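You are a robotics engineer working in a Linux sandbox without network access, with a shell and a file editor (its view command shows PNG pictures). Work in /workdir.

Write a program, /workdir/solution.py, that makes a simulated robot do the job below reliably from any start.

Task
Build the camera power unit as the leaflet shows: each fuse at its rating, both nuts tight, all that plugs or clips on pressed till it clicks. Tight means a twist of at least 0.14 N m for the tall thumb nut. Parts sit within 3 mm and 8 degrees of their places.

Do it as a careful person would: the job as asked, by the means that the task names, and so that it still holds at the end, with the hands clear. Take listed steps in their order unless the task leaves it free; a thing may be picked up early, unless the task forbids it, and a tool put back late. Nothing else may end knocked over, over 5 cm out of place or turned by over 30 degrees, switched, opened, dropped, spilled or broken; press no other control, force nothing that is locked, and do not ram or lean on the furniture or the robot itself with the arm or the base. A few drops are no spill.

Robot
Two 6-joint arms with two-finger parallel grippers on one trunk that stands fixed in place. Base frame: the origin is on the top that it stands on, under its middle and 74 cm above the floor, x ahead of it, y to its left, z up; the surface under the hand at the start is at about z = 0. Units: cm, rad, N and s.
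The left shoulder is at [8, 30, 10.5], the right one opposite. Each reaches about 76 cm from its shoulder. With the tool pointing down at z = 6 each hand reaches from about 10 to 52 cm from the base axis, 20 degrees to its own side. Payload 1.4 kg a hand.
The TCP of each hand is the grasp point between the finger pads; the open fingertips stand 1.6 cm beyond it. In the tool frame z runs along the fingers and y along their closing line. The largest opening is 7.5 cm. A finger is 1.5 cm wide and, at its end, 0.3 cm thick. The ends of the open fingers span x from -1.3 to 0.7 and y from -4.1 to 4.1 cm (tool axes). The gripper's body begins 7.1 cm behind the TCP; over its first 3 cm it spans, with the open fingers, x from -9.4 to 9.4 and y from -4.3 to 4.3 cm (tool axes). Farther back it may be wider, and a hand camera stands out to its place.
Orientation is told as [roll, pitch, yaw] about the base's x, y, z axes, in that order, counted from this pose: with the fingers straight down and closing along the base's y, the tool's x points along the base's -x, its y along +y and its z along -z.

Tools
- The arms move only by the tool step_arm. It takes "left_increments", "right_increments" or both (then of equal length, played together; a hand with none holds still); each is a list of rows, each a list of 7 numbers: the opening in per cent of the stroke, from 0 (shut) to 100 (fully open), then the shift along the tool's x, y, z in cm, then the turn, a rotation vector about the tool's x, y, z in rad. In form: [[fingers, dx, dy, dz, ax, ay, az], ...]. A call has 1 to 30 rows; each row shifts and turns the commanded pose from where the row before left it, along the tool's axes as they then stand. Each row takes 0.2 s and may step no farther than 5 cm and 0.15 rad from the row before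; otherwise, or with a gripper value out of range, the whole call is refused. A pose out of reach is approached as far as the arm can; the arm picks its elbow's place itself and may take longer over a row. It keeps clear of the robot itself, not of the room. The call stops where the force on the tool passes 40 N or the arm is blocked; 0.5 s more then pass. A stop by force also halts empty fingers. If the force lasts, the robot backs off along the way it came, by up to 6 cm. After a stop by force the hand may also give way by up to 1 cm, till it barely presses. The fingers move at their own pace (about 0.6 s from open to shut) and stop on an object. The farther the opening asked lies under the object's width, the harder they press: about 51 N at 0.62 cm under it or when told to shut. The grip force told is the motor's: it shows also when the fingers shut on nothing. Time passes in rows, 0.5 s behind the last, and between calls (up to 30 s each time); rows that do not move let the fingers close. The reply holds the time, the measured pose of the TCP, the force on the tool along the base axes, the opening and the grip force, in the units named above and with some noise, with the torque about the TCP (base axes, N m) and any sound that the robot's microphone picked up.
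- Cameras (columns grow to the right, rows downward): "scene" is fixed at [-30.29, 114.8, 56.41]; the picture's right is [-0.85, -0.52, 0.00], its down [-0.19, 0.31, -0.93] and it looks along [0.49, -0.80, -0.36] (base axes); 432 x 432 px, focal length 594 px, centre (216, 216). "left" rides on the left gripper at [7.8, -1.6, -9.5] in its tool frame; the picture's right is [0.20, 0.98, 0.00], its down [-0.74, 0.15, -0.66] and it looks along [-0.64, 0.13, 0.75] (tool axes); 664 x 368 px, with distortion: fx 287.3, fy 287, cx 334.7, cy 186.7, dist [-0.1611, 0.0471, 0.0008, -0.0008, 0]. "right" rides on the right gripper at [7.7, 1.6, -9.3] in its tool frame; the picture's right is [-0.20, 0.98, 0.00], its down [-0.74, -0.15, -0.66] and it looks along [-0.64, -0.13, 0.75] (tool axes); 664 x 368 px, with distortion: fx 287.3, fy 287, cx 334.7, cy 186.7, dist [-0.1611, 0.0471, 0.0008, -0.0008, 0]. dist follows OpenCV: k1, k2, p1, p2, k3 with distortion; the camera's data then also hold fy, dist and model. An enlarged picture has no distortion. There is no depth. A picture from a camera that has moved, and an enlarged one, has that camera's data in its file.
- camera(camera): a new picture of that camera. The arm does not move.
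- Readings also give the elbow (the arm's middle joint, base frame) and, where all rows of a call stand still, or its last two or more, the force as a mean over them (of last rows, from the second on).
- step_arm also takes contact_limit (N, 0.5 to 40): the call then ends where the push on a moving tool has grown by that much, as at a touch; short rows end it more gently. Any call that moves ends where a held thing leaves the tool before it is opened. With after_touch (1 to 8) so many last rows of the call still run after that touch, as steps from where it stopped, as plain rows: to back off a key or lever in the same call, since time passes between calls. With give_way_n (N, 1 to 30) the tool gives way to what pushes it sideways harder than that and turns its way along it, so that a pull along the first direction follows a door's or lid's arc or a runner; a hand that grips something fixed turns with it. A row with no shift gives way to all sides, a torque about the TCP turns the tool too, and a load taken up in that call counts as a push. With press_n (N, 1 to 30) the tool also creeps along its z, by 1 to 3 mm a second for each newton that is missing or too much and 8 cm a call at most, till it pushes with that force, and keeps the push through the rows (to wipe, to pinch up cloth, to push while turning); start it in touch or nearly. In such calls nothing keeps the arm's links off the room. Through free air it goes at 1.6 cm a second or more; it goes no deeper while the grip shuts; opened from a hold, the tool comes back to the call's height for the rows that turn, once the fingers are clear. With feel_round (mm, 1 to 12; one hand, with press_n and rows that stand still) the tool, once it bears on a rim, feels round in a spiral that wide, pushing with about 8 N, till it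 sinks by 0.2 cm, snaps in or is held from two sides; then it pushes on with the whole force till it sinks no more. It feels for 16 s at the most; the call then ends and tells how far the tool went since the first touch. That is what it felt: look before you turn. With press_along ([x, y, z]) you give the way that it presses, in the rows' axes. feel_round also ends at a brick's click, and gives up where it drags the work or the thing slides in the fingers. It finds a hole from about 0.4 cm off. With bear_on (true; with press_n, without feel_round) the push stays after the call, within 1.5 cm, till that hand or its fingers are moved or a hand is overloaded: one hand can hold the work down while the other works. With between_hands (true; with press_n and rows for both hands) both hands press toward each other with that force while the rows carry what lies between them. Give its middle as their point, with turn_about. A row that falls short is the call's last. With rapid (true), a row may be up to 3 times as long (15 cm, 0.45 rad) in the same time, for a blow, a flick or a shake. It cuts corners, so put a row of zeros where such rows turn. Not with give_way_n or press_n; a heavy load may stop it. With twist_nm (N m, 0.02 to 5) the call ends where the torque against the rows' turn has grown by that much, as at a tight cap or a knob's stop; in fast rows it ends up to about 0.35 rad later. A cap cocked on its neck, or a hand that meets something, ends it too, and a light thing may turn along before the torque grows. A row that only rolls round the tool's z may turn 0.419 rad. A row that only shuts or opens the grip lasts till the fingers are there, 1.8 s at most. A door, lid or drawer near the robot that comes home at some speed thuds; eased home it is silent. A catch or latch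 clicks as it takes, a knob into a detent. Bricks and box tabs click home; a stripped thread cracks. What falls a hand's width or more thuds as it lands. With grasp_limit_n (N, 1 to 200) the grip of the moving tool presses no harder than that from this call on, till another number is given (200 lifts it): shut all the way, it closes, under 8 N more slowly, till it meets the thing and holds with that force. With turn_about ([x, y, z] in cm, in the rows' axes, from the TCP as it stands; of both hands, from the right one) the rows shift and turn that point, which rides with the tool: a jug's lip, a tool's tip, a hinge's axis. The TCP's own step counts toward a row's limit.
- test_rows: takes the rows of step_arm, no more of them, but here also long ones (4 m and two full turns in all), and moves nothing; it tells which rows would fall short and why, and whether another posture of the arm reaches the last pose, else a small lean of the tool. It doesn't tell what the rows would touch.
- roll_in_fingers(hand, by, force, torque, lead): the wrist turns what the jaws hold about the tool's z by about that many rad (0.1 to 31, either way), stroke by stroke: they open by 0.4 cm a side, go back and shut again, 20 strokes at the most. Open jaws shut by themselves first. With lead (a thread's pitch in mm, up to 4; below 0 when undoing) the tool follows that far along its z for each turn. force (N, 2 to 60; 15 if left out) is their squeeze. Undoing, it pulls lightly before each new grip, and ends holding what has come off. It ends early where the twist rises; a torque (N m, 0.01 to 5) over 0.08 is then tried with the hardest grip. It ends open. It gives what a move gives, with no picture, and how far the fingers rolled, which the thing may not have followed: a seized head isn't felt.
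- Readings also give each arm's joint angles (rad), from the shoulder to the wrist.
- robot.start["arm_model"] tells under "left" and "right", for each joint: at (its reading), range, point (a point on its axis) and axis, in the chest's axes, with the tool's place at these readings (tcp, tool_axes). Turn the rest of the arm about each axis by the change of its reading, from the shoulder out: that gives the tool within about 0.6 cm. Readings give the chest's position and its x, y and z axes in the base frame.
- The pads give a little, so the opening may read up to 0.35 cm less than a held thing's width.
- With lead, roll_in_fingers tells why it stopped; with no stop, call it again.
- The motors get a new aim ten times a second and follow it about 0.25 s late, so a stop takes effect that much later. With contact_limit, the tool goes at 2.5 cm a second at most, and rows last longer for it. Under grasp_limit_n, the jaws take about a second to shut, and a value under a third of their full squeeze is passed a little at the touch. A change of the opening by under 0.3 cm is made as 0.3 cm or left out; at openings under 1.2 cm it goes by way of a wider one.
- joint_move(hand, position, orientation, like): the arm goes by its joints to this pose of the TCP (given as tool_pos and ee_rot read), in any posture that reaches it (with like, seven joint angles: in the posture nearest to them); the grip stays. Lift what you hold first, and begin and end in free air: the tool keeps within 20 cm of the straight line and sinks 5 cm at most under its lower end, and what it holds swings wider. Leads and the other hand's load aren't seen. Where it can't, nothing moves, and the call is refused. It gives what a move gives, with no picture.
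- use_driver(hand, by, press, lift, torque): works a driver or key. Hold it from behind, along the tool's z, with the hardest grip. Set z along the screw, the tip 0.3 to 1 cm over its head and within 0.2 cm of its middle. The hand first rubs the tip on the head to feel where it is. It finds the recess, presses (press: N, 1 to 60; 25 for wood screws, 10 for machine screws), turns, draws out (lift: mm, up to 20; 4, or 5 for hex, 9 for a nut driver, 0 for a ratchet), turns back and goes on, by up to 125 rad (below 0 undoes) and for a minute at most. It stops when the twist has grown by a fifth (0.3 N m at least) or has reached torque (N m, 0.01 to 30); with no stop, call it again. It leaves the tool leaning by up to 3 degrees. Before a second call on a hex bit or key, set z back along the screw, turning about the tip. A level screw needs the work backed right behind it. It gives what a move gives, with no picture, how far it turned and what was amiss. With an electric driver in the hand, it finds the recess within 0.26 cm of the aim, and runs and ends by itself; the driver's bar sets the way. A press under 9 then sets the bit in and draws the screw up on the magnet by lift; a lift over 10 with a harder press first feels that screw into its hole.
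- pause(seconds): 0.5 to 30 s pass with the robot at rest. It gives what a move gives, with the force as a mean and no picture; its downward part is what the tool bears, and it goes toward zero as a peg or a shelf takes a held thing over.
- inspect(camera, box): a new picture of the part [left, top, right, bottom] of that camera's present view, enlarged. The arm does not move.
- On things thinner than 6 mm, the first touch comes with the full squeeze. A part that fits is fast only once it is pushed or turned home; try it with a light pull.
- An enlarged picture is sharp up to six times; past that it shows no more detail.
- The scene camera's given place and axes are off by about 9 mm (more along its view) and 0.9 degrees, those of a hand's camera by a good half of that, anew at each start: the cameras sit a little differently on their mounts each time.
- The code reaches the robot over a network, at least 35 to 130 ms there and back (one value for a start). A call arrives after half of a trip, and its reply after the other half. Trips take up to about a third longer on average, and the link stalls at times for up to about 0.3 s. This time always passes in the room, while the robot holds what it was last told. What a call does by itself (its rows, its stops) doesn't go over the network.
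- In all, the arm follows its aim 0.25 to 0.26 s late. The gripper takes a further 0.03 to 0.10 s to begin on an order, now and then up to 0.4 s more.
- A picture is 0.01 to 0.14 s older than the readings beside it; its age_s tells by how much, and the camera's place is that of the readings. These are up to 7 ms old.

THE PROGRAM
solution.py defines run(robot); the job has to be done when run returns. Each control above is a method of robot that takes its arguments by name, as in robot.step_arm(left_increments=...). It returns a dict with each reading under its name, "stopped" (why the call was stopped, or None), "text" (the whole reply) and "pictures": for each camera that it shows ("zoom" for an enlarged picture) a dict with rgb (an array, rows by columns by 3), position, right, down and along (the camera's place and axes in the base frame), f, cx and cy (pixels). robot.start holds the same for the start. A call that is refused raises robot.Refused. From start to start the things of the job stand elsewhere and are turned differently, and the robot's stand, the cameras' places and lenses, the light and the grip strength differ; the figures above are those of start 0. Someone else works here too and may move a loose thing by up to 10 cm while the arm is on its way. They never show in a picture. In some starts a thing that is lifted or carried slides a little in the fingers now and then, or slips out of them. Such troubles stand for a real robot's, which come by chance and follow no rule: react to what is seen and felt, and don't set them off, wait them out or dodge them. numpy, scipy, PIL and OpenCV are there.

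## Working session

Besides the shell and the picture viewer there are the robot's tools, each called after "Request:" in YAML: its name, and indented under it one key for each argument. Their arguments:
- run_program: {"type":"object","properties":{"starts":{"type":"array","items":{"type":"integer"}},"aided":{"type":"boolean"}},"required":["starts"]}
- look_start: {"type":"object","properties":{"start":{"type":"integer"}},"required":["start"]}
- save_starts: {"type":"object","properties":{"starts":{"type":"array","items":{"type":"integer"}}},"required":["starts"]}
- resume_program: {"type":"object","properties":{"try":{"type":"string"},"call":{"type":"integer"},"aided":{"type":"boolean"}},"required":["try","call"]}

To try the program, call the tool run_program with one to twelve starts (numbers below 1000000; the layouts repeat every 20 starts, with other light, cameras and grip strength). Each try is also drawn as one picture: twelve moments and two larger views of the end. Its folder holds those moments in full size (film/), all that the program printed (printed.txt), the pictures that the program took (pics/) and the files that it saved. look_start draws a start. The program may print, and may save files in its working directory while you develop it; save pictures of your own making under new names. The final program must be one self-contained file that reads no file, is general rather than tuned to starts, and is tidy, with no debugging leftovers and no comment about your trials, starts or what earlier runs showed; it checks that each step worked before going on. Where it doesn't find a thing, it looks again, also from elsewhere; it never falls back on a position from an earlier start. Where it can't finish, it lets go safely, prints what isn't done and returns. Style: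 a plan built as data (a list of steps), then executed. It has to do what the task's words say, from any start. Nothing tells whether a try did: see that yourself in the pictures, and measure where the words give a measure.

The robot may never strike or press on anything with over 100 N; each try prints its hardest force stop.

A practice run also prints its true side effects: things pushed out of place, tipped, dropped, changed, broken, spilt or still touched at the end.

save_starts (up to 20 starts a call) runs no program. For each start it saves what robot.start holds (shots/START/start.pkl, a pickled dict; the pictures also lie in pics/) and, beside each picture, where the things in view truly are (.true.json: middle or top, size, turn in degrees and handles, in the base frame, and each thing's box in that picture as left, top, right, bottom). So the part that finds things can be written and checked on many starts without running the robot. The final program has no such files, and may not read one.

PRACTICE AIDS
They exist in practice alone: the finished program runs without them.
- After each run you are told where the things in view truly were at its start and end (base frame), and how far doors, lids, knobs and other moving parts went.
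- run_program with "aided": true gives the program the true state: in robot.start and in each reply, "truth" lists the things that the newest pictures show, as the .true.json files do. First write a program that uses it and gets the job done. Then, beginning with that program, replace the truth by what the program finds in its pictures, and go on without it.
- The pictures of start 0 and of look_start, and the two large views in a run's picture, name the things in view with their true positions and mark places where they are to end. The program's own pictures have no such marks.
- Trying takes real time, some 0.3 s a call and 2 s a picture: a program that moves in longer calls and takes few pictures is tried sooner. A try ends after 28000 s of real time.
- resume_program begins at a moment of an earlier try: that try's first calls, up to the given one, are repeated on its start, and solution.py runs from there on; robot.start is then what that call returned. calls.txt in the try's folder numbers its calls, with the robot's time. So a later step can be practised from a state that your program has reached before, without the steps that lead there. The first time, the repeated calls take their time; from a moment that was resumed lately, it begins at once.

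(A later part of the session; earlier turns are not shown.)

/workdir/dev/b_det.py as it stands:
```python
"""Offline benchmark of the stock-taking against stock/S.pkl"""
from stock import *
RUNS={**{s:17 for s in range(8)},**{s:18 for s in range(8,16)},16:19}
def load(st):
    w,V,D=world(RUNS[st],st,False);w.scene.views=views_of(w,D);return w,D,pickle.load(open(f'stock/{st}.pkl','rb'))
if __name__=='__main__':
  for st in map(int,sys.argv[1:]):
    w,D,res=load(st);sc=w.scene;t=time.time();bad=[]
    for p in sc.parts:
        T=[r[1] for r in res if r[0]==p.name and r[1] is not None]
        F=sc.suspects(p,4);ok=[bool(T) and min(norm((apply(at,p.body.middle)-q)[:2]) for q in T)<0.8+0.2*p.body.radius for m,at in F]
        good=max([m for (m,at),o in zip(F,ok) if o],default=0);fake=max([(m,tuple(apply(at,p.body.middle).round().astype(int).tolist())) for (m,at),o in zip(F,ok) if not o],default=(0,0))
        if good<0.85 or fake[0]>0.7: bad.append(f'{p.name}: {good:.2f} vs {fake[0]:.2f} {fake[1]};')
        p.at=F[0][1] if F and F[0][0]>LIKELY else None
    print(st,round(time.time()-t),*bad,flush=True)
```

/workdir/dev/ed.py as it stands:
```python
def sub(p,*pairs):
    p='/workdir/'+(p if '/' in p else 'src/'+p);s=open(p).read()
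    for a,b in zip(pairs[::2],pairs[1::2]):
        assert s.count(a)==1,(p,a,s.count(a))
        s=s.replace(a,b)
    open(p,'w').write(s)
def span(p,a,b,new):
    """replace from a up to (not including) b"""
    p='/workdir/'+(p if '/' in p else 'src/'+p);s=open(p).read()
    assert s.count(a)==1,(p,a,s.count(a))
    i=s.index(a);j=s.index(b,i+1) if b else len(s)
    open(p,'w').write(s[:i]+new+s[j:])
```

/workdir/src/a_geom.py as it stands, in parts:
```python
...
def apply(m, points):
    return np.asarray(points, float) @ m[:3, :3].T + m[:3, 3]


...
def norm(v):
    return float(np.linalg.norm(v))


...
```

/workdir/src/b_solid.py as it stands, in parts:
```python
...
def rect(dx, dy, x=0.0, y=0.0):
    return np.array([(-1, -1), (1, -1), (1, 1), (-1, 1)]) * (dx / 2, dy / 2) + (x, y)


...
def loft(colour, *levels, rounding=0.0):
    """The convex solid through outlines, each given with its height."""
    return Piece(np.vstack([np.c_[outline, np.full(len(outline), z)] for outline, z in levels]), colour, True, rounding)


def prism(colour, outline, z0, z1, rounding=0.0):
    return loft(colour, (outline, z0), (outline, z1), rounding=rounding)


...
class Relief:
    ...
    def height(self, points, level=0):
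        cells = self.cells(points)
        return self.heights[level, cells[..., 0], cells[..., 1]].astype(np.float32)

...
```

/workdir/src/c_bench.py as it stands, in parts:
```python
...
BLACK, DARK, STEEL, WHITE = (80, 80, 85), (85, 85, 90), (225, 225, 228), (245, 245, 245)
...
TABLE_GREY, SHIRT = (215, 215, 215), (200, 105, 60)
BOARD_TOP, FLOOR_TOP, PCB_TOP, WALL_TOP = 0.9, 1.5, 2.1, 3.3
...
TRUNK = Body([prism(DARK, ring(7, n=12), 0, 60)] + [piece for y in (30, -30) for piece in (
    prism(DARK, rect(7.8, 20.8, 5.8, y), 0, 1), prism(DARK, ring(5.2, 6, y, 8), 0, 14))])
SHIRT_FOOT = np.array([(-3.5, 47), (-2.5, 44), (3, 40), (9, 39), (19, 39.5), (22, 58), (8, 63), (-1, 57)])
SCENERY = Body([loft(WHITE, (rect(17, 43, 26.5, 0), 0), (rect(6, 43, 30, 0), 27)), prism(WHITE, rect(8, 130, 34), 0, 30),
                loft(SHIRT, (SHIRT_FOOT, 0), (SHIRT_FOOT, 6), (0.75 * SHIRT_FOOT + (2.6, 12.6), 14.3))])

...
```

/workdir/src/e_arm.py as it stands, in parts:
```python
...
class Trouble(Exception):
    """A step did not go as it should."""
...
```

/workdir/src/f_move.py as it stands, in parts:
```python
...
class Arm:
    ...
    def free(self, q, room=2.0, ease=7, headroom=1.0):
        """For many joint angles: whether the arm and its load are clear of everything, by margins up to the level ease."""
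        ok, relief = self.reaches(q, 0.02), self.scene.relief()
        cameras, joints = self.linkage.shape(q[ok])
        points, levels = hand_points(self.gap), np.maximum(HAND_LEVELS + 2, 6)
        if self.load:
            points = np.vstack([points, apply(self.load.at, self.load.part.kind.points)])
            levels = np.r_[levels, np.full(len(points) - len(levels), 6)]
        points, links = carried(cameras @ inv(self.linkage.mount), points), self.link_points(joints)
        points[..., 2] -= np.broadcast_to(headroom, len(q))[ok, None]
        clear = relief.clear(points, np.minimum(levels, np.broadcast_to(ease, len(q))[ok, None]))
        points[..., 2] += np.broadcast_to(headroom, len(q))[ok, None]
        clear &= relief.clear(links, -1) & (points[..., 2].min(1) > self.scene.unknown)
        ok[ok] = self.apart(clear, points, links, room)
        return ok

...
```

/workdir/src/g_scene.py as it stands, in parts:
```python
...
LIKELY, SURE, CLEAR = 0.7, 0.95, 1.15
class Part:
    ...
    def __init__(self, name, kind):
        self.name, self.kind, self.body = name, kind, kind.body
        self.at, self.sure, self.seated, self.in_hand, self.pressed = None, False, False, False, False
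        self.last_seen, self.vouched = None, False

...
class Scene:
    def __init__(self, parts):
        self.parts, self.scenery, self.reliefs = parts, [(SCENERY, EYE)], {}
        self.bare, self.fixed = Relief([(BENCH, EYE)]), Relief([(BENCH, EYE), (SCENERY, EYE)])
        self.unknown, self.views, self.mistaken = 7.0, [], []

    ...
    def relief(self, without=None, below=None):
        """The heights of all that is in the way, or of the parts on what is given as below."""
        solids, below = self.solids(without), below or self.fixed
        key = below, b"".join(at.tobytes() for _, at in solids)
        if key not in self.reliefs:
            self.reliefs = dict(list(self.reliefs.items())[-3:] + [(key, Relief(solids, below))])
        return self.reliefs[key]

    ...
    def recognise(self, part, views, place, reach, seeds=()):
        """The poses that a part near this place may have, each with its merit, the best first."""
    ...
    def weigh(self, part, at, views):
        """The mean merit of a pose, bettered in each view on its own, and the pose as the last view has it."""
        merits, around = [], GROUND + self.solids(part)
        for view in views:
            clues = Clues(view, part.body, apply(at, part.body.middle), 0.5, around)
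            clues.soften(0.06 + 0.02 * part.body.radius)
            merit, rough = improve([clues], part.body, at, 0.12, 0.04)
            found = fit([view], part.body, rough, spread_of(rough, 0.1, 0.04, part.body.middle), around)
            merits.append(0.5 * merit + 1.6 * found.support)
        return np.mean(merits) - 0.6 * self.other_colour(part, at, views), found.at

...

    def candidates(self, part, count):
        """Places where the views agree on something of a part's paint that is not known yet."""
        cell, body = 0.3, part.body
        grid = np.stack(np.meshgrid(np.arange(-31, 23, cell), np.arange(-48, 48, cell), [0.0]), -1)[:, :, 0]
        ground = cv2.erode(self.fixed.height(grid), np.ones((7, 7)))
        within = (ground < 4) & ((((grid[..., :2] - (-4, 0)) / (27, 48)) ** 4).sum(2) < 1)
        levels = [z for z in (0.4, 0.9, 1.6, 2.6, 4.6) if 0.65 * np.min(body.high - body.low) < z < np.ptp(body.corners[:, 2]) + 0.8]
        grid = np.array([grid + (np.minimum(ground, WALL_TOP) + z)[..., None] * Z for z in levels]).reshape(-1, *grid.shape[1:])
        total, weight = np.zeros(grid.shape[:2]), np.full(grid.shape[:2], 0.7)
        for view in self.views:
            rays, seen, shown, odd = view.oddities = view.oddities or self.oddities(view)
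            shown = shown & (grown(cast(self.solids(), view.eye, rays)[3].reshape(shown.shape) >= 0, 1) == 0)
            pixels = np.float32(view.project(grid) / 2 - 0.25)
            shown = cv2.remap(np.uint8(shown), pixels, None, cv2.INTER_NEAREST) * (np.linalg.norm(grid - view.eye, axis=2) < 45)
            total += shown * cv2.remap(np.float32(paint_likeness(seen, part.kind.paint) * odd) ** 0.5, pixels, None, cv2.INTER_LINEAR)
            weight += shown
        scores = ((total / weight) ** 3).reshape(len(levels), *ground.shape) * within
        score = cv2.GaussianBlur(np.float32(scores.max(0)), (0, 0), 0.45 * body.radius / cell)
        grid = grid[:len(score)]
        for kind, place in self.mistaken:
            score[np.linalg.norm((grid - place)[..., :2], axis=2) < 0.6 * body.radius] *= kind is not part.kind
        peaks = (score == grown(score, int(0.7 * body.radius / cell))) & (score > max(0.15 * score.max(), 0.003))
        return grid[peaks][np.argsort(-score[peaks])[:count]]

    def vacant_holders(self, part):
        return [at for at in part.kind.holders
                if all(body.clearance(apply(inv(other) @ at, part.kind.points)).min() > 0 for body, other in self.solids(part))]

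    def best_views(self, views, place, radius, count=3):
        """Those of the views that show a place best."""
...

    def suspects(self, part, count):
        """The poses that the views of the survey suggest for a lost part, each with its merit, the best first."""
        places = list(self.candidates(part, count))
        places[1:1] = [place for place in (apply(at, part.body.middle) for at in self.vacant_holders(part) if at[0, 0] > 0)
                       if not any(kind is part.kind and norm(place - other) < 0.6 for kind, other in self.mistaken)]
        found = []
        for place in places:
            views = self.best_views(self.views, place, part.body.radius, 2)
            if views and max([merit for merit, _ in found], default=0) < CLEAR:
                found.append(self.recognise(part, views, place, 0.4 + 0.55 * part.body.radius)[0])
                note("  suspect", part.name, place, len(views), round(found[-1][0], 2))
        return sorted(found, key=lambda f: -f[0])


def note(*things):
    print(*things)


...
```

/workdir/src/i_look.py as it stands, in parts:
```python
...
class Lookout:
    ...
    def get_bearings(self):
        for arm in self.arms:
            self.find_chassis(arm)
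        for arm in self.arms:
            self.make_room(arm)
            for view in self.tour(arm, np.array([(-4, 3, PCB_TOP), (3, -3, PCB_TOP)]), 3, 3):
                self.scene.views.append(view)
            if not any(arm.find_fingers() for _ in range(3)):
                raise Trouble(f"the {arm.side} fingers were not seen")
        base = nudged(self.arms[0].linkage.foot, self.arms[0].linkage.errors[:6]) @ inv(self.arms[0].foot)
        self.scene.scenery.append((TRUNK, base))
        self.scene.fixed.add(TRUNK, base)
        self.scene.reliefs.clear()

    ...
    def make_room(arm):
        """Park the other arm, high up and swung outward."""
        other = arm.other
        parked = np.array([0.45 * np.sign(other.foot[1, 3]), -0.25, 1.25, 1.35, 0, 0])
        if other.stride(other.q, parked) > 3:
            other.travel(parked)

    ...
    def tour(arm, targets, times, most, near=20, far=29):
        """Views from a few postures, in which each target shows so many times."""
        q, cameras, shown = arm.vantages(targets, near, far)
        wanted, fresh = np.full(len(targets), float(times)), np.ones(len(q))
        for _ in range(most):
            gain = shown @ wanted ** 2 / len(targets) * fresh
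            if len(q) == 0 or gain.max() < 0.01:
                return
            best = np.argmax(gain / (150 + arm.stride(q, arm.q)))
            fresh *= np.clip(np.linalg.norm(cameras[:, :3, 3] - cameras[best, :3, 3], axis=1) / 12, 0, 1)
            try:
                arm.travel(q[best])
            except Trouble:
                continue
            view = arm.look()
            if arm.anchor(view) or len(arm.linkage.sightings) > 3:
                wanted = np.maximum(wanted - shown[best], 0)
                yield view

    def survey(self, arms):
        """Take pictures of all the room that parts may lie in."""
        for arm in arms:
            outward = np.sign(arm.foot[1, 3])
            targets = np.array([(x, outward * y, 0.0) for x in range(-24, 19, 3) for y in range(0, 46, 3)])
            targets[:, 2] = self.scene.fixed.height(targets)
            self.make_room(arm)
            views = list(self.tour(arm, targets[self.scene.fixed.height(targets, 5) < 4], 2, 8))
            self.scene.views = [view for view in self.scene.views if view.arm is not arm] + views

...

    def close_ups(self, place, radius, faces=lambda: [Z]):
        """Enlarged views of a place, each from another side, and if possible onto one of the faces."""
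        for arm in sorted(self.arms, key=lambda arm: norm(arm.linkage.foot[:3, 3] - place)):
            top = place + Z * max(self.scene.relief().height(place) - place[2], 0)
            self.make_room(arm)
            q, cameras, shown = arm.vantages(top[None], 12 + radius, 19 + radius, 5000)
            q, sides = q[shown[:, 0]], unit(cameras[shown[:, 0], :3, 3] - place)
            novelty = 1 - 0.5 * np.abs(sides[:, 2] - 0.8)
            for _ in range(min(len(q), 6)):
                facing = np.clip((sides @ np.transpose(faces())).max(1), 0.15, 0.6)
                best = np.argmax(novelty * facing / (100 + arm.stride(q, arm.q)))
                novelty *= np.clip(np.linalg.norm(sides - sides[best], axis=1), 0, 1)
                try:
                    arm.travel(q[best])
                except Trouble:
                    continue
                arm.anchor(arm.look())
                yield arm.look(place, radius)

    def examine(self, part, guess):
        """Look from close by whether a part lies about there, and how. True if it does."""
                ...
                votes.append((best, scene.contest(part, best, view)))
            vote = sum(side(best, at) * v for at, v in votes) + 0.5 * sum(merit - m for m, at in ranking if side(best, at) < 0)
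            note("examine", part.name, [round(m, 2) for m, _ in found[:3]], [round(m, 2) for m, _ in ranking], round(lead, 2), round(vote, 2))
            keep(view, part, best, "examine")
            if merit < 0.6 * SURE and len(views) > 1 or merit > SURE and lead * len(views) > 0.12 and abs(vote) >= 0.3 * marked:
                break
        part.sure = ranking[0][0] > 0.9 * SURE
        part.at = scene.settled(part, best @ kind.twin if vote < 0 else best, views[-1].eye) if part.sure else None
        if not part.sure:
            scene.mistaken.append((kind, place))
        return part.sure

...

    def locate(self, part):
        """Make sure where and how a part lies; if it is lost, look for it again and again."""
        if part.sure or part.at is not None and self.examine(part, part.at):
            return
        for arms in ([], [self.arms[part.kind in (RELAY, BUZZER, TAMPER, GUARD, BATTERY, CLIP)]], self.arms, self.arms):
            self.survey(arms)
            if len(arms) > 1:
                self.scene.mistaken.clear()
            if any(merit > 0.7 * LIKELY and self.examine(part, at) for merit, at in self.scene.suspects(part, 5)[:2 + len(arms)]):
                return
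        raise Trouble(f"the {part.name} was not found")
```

View /workdir/v/a.png

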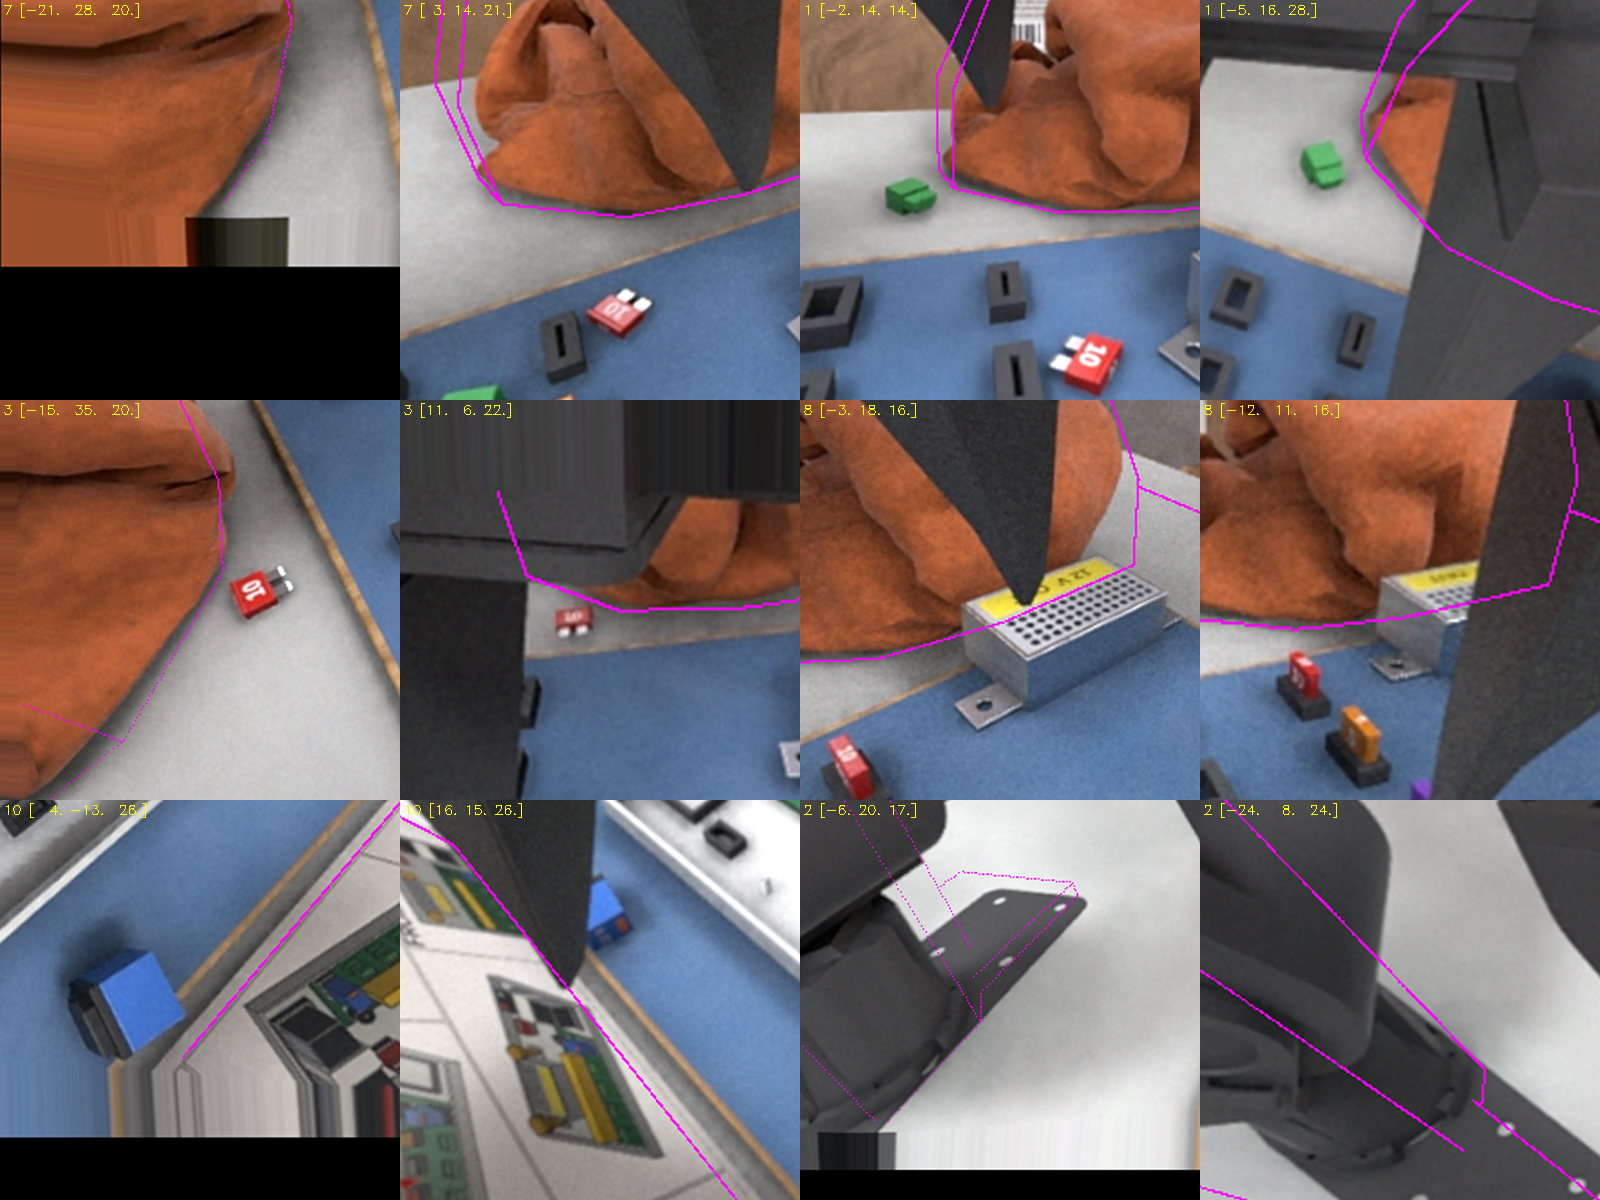

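```bash
cd /workdir/dev; python3 - <<'E'
from ed import *
sub('c_bench.py','prism(DARK, rect(7.8, 20.8, 5.8, y), 0, 1)','prism(DARK, rect(9, 22.5, 5.8, y), 0, 1)',
'loft(SHIRT, (SHIRT_FOOT, 0), (SHIRT_FOOT, 6), (0.75 * SHIRT_FOOT + (2.6, 12.6), 14.3))])',
'loft(SHIRT, *((size * SHIRT_FOOT + (9.5, 51), z) for size, z in ((0.9, 0), (0.85, 6), (0.7, 14.3))))])',
'np.array([(-3.5, 47), (-2.5, 44), (3, 40), (9, 39), (19, 39.5), (22, 58), (8, 63), (-1, 57)])','np.array([(-13, -4), (-12, -7), (-6.5, -11), (-0.5, -12), (9.5, -11.5), (12.5, 7), (-1.5, 12), (-10.5, 6)])')
sub('g_scene.py','within = (ground < 4) & (','within = (self.fixed.height(grid, 5) < self.bare.height(grid, 5) + 0.5) & (',
'ground = cv2.erode(self.fixed.height(grid), np.ones((7, 7)))','ground = cv2.erode(self.bare.height(grid), np.ones((7, 7)))','np.minimum(ground, WALL_TOP) + z','ground + z',
'def candidates(self, part, count):','def candidates(self, part, views, count):','        for view in self.views:\n            rays','        for view in views:\n            rays',
'self.unknown, self.views, self.mistaken = 7.0, [], []','self.unknown, self.mistaken = 7.0, []',
'self.last_seen, self.vouched = None, False','self.last_seen, self.misses = None, 0')
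span('g_scene.py','    def suspects','\n\ndef note','''    def suspects(self, part, views, count):
        """The poses that some views suggest for a lost part, each with its merit, the best first."""
        places, found = list(self.candidates(part, views, count)), []
        places[1:1] = [place for place in (apply(at, part.body.middle) for at in self.vacant_holders(part) if at[0, 0] > 0)
                       if not any(kind is part.kind and norm(place - other) < 0.6 for kind, other in self.mistaken)]
        for place in places:
            best = self.best_views(views, place, part.body.radius, 2)
            if best and max([merit for merit, _ in found], default=0) < CLEAR:
                merit, at = self.recognise(part, best, place, 0.4 + 0.55 * part.body.radius)[0]
                found.append((merit - 0.3 * (norm((apply(at, part.body.middle) - place)[:2]) > 0.5 + 0.65 * part.body.radius), at))
                note("  suspect", part.name, place, len(best), round(found[-1][0], 2))
        return sorted(found, key=lambda f: -f[0])
''')
sub('i_look.py','''            for view in self.tour(arm, np.array([(-4, 3, PCB_TOP), (3, -3, PCB_TOP)]), 3, 3):
                self.scene.views.append(view)
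''','''            self.tour(arm, np.array([(-4, 3, PCB_TOP), (3, -3, PCB_TOP)]), 3, 3)
''','''        wanted, fresh = np.full(len(targets), float(times)), np.ones(len(q))
''','''        wanted, fresh, views = np.full(len(targets), float(times)), np.ones(len(q)), []
''','''gain.max() < 0.01:
                return
''','''gain.max() < 0.01:
                break
''','''                yield view

    def survey''','''                views.append(view)
        return views

    def survey''')
span('i_look.py','    def survey','    def close_ups','''    def survey(self, around=None):
        """Views of the room round a place, or of all the room that parts may lie in."""
        targets = np.array([(x, y, 0.0) for x in range(-24, 19, 3) for y in range(-45, 46, 3)])
        targets[:, 2] = self.scene.bare.height(targets)
        targets = targets[self.scene.fixed.height(targets, 5) < 4]
        if around is None:
            shares = [(arm, targets[targets[:, 1] * arm.foot[1, 3] >= 0], 8) for arm in self.arms[::-1]]
        else:
            shares = [(self.by_nearness(around)[0], targets[np.argsort(np.linalg.norm(targets - around, axis=1))[:45]], 4)]
        views = []
        for arm, targets, most in shares:
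            self.make_room(arm)
            views += self.tour(arm, targets, 2, most)
        return views

    def take_stock(self):
        """Find all parts, so that the arms can keep clear of them."""
        views, doubtful = self.survey(), []
        note("survey", len(views), views)
        for part in self.scene.parts:
            merit, at = (self.scene.suspects(part, views, 4) or [(0, None)])[0]
            part.at = at if merit > 0.7 * LIKELY else None
            doubtful += [part] * int(merit < CLEAR)
            note("stock", part.name, round(merit, 2), None if at is None else apply(at, part.body.middle))
        for part in doubtful:
            with contextlib.suppress(Trouble):
                self.locate(part, 2)
        self.scene.unknown = 0.0

    def by_nearness(self, place):
        return sorted(self.arms, key=lambda arm: norm(arm.linkage.foot[:3, 3] - place))

''')
sub('i_look.py','for arm in sorted(self.arms, key=lambda arm: norm(arm.linkage.foot[:3, 3] - place)):','for arm in self.by_nearness(place):',
'''        if not part.sure:
            scene.mistaken.append((kind, place))
''','''        part.last_seen = place
        scene.mistaken += [] if part.sure else [(kind, place)]
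''')
span('i_look.py','    def locate',None,'''    def locate(self, part, searches=6):
        """Make sure where and how a part lies; if it is lost, look for it near by and all over, in turn."""
        if part.sure or part.at is not None and self.examine(part, part.at):
            return
        unknown, self.scene.unknown = self.scene.unknown, max(self.scene.unknown, min(1 + part.body.radius, 7))
        try:
            for search in range(searches):
                views = self.survey(None if search % 2 else part.last_seen)
                if search % 2 == 0:
                    self.scene.mistaken.clear()
                if any(merit > 0.6 * LIKELY and self.examine(part, at) for merit, at in self.scene.suspects(part, views, 5)[:3]):
                    return
        finally:
            self.scene.unknown = unknown
        raise Trouble(f"the {part.name} was not found")
''')
sub('f_move.py','''        clear = relief.clear(points, np.minimum(levels, np.broadcast_to(ease, len(q))[ok, None]))
''','''        ease = np.broadcast_to(ease, len(q))[ok]
        clear = relief.clear(points, np.minimum(levels, ease[:, None]))
''','> self.scene.unknown)','> self.scene.unknown * (ease > 6))')
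E
sed -i 's/sc.suspects(p,4)/sc.suspects(p,sc.views,4)/' b_det.py; head -20 ../src/a_geom.py; sed -n 75,201p ../src/d_vision.py
```

```text
import functools
import itertools
import math
import re

import cv2
import numpy as np
from scipy.optimize import least_squares, linear_sum_assignment
from scipy.spatial import ConvexHull
from scipy.spatial.transform import Rotation

# ======================================================================== poses
# A pose is a 4 x 4 matrix; lengths are in cm.

EYE = np.eye(4)
X, Y, Z = np.eye(3)
TOOL_DOWN = np.diag([-1.0, 1.0, -1.0])
GOLDEN = math.pi * (3 - math.sqrt(5))
RANDOM = np.random.default_rng(1)

        outline = facing[:, 0] != facing[:, 1]
        edge = np.flatnonzero(outline | (facing[:, 0] & (body.bend < 0.85)))
        a, b = body.ends[edge, 0], body.ends[edge, 1]
        length = np.linalg.norm(b - a, axis=1)
        pixel = max(norm(np.clip(eye, body.low, body.high) - eye), 3) / view.f
        self.finest = float(np.clip(0.016 / pixel, 1, 3))
        for _ in range(2):
            run = np.cumsum(length)
            marks = np.arange(1.5 * pixel, run[-1], max(3 * pixel, run[-1] / (30 * count)))
            k = np.searchsorted(run, marks)
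            share = 1 - (run[k] - marks) / length[k]
            points = a[k] + (b - a)[k] * share[:, None]
            pixels = view.project(apply(at, points))
            keep = np.flatnonzero(view.holds(pixels))
            if len(keep) == 0:
                break
            length = length * np.isin(np.arange(len(length)), k[keep]) + 1e-9
        keep = keep[::max(1, round(len(keep) / (3 * count)))]
        k, share, points, pixels = k[keep], share[keep], points[keep], pixels[keep]
        along = view.project(apply(at, points + 0.01 * unit(b - a)[k])) - pixels
        across = unit(along) @ [[0, 1], [-1, 0]]
        rays = view.rays(np.vstack([pixels, pixels - 2 * across, pixels + 2 * across]))
        reach, normal, colour, which = (x.reshape(3, len(k), *x.shape[1:])
                                        for x in cast([(body, at), *scene], view.eye, rays))
        distance = np.linalg.norm(points - eye, axis=1)
        reach = np.minimum(reach, 1e3)
        sides = np.stack([shaded(colour[1], normal[1]), shaded(colour[2], normal[2])], 1)
        differ = (np.abs(colour[1] - colour[2]).sum(1) > 20) | ((normal[1] * normal[2]).sum(1) < 0.85)
        covered = ((which[1:] > 0) & (reach[1:] < distance - 0.3)).any(0)
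        keep = (reach[0] > distance - 0.03) & differ & ~covered & (which[1:] == 0).any(0)
        self.view, self.edge, self.share = view, edge[k][keep], share[keep]
        corner = body.sides[self.edge, :, :3].sum(1)
        bulge = unit(np.cross((b - a)[k], points - eye)[keep])
        bulge = np.where(outline[self.edge, None], bulge * np.sign((bulge * corner).sum(1, keepdims=True)), unit(corner))
        self.points = points[keep] + body.rounding[self.edge, None] * (bulge - corner / (1 + body.bend[self.edge, None]))
        self.pixels, self.across = view.project(apply(at, self.points)), across[keep]
        self.sides, self.known = sides[keep], ((which[1:] >= 0) & (colour[1:] != BRASS).any(2)).T[keep]
        local = inv(view.at) @ at
        p = apply(local, self.points)
        self.gradient = np.c_[self.across, -(self.across * p[:, :2]).sum(1) / p[:, 2]] * view.f / p[:, 2:] @ local[:3, :3]
        self.jacobian = np.c_[self.gradient, np.cross(self.points, self.gradient)]

    def search(self, pace):
        """Rate the places across each edge point, pace pixels apart; gives the ratings and the exact places."""
        steps = np.arange(-SEARCH - 2, SEARCH + 3) * pace
        line = self.pixels[:, None] + steps[:, None] * self.across[:, None]
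        along = (self.across @ [[0, 1], [-1, 0]])[:, None] * pace
        seen = self.view.colours(np.vstack([line - along, line, line + along]), 0.5 * pace)
        seen = seen.reshape(3, len(line), len(steps), 3).mean(0)
        slope = np.linalg.norm(seen[:, 2:] - seen[:, :-2], axis=2)
        before, after = seen[:, :-4], seen[:, 4:]
        low, mid, high = slope[:, :-2], slope[:, 1:-1], slope[:, 2:]
        contrast = mid / (30 + np.linalg.norm(before + after, axis=2) / 2)
        rating = (mid >= low) * (mid > high) * contrast ** 2 / (contrast ** 2 + 0.07 ** 2)
        for side, colour in enumerate((before, after)):
            rating *= np.where(self.known[:, side, None], 0.05 + 0.95 * likeness(colour, self.sides[:, side, None]), 0.85)
        change = self.sides[:, 1] - self.sides[:, 0]
        sure = self.known.all(1) & (np.linalg.norm(change, axis=1) > 0.2 * np.linalg.norm(self.sides, axis=2).max(1))
        agree = (unit(after - before) * unit(change)[:, None]).sum(2)
        rating *= np.where(sure[:, None], np.clip(0.55 + 0.6 * agree, 0.05, 1), 0.8)
        rating *= self.view.holds(line[:, 2:-2])
        exact = np.clip((high - low) / np.maximum(2 * (2 * mid - low - high), 1e-6), -0.5, 0.5)
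        return rating, (steps[2:-2] + exact * pace)


class Fit:
    """A pose found in pictures: how well it is supported (0 to 1), by how many points, and its covariance."""

    def __init__(self, at, support=0.0, count=0, spread=None):
        self.at, self.support, self.count, self.spread = at, support, count, spread


def best_step(jacobian, rating, pace, spread, offset):
    """Search the steps that the spread allows for the one that lays most edge points on edges."""
    thin = slice(None, None, max(1, len(rating) // 200))
    jacobian, rating = jacobian[thin] / pace[thin, None], rating[thin].astype(np.float32)
    mean, cov, information = -offset, spread, np.linalg.inv(spread)
    rows = np.arange(len(rating))[:, None]
    for width in (1.6, 1.3, 1.0, 0.8):
        kernel = np.exp(-np.arange(-4, 5) ** 2 / (2 * width ** 2))
        padded = np.pad(rating, ((0, 0), (5, 5)))
        soft = np.max([np.roll(padded, k - 4, 1) * w for k, w in enumerate(kernel)], 0)
        steps = mean + RANDOM.standard_normal((900, 6)) @ np.linalg.cholesky(cov).T
        steps[0] = mean
        place = np.clip(np.rint(jacobian @ steps.T) + SEARCH + 5, 0, soft.shape[1] - 1).astype(int)
        merit = soft[rows, place].mean(0) - 0.003 * (((steps + offset) @ information) * (steps + offset)).sum(1)
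        best = steps[np.argsort(-merit)[:40]]
        mean, cov = best[:4].mean(0), np.cov(best.T) * 0.7 + cov * 0.02
    return mean


def fit(views, body, at, spread, scene=(), count=300):
    """Refine the pose of a body until its edges lie on those in the views; spread is the covariance of at."""
    first, information, cov, result = at, np.linalg.inv(spread), spread, Fit(at)
    for attempt in range(5):
        groups = [g for g in (Edges(v, body, at, [*scene, *v.own], count) for v in views) if len(g.points) > 5]
        if not groups:
            return Fit(first)
        paces = [np.clip(2.5 * np.sqrt(((g.jacobian @ cov) * g.jacobian).sum(1).mean()) / SEARCH, g.finest, 8) for g in groups]
        rating, place = (np.vstack(x) for x in zip(*(g.search(p) for g, p in zip(groups, paces))))
        jacobian = np.vstack([g.jacobian for g in groups])
        pace = np.concatenate([np.full(len(g.points), p) for g, p in zip(groups, paces)])
        offset = step_between(first, at)
        step = best_step(jacobian, rating, pace, spread, offset) if attempt == 0 else np.zeros(6)
        for width in (2.0, 1.5, 1.2, 0.9, 0.7, 0.6):
            miss = place - (jacobian @ step)[:, None]
            near = rating * np.exp(-miss ** 2 / (2 * (width * pace[:, None]) ** 2))
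            total = near.sum(1)
            weight = total / (total + 0.15) / pace ** 2 * min(1, 100 / len(pace))
            normal = (jacobian.T * weight) @ jacobian + information
            pull = jacobian.T @ (weight * (near * miss).sum(1) / (total + 1e-9))
            step = step + np.linalg.solve(normal, pull - information @ (offset + step))
        at, cov = nudged(at, step), np.linalg.inv(normal) * 9
        support = (rating * np.exp(-miss ** 2 / (2 * pace[:, None] ** 2))).max(1).mean()
        result = Fit(at, support, len(pace), cov / 9)
        if paces == [g.finest for g in groups] and np.abs(jacobian @ step / pace).mean() < 0.7:
            break
    return result


def spread_of(at, along, about, centre=(0, 0, 0), axes=np.eye(3)):
    """Covariance of a pose that is unsure by so much along the given axes and about a point of the body."""
    turn = at[:3, :3].T @ axes
    m = np.zeros((6, 6))
    m[:3, :3], m[3:, 3:] = turn * along, turn * about
    m[:3, 3:] = np.cross(centre, m[3:, 3:].T).T
    return m @ m.T
```

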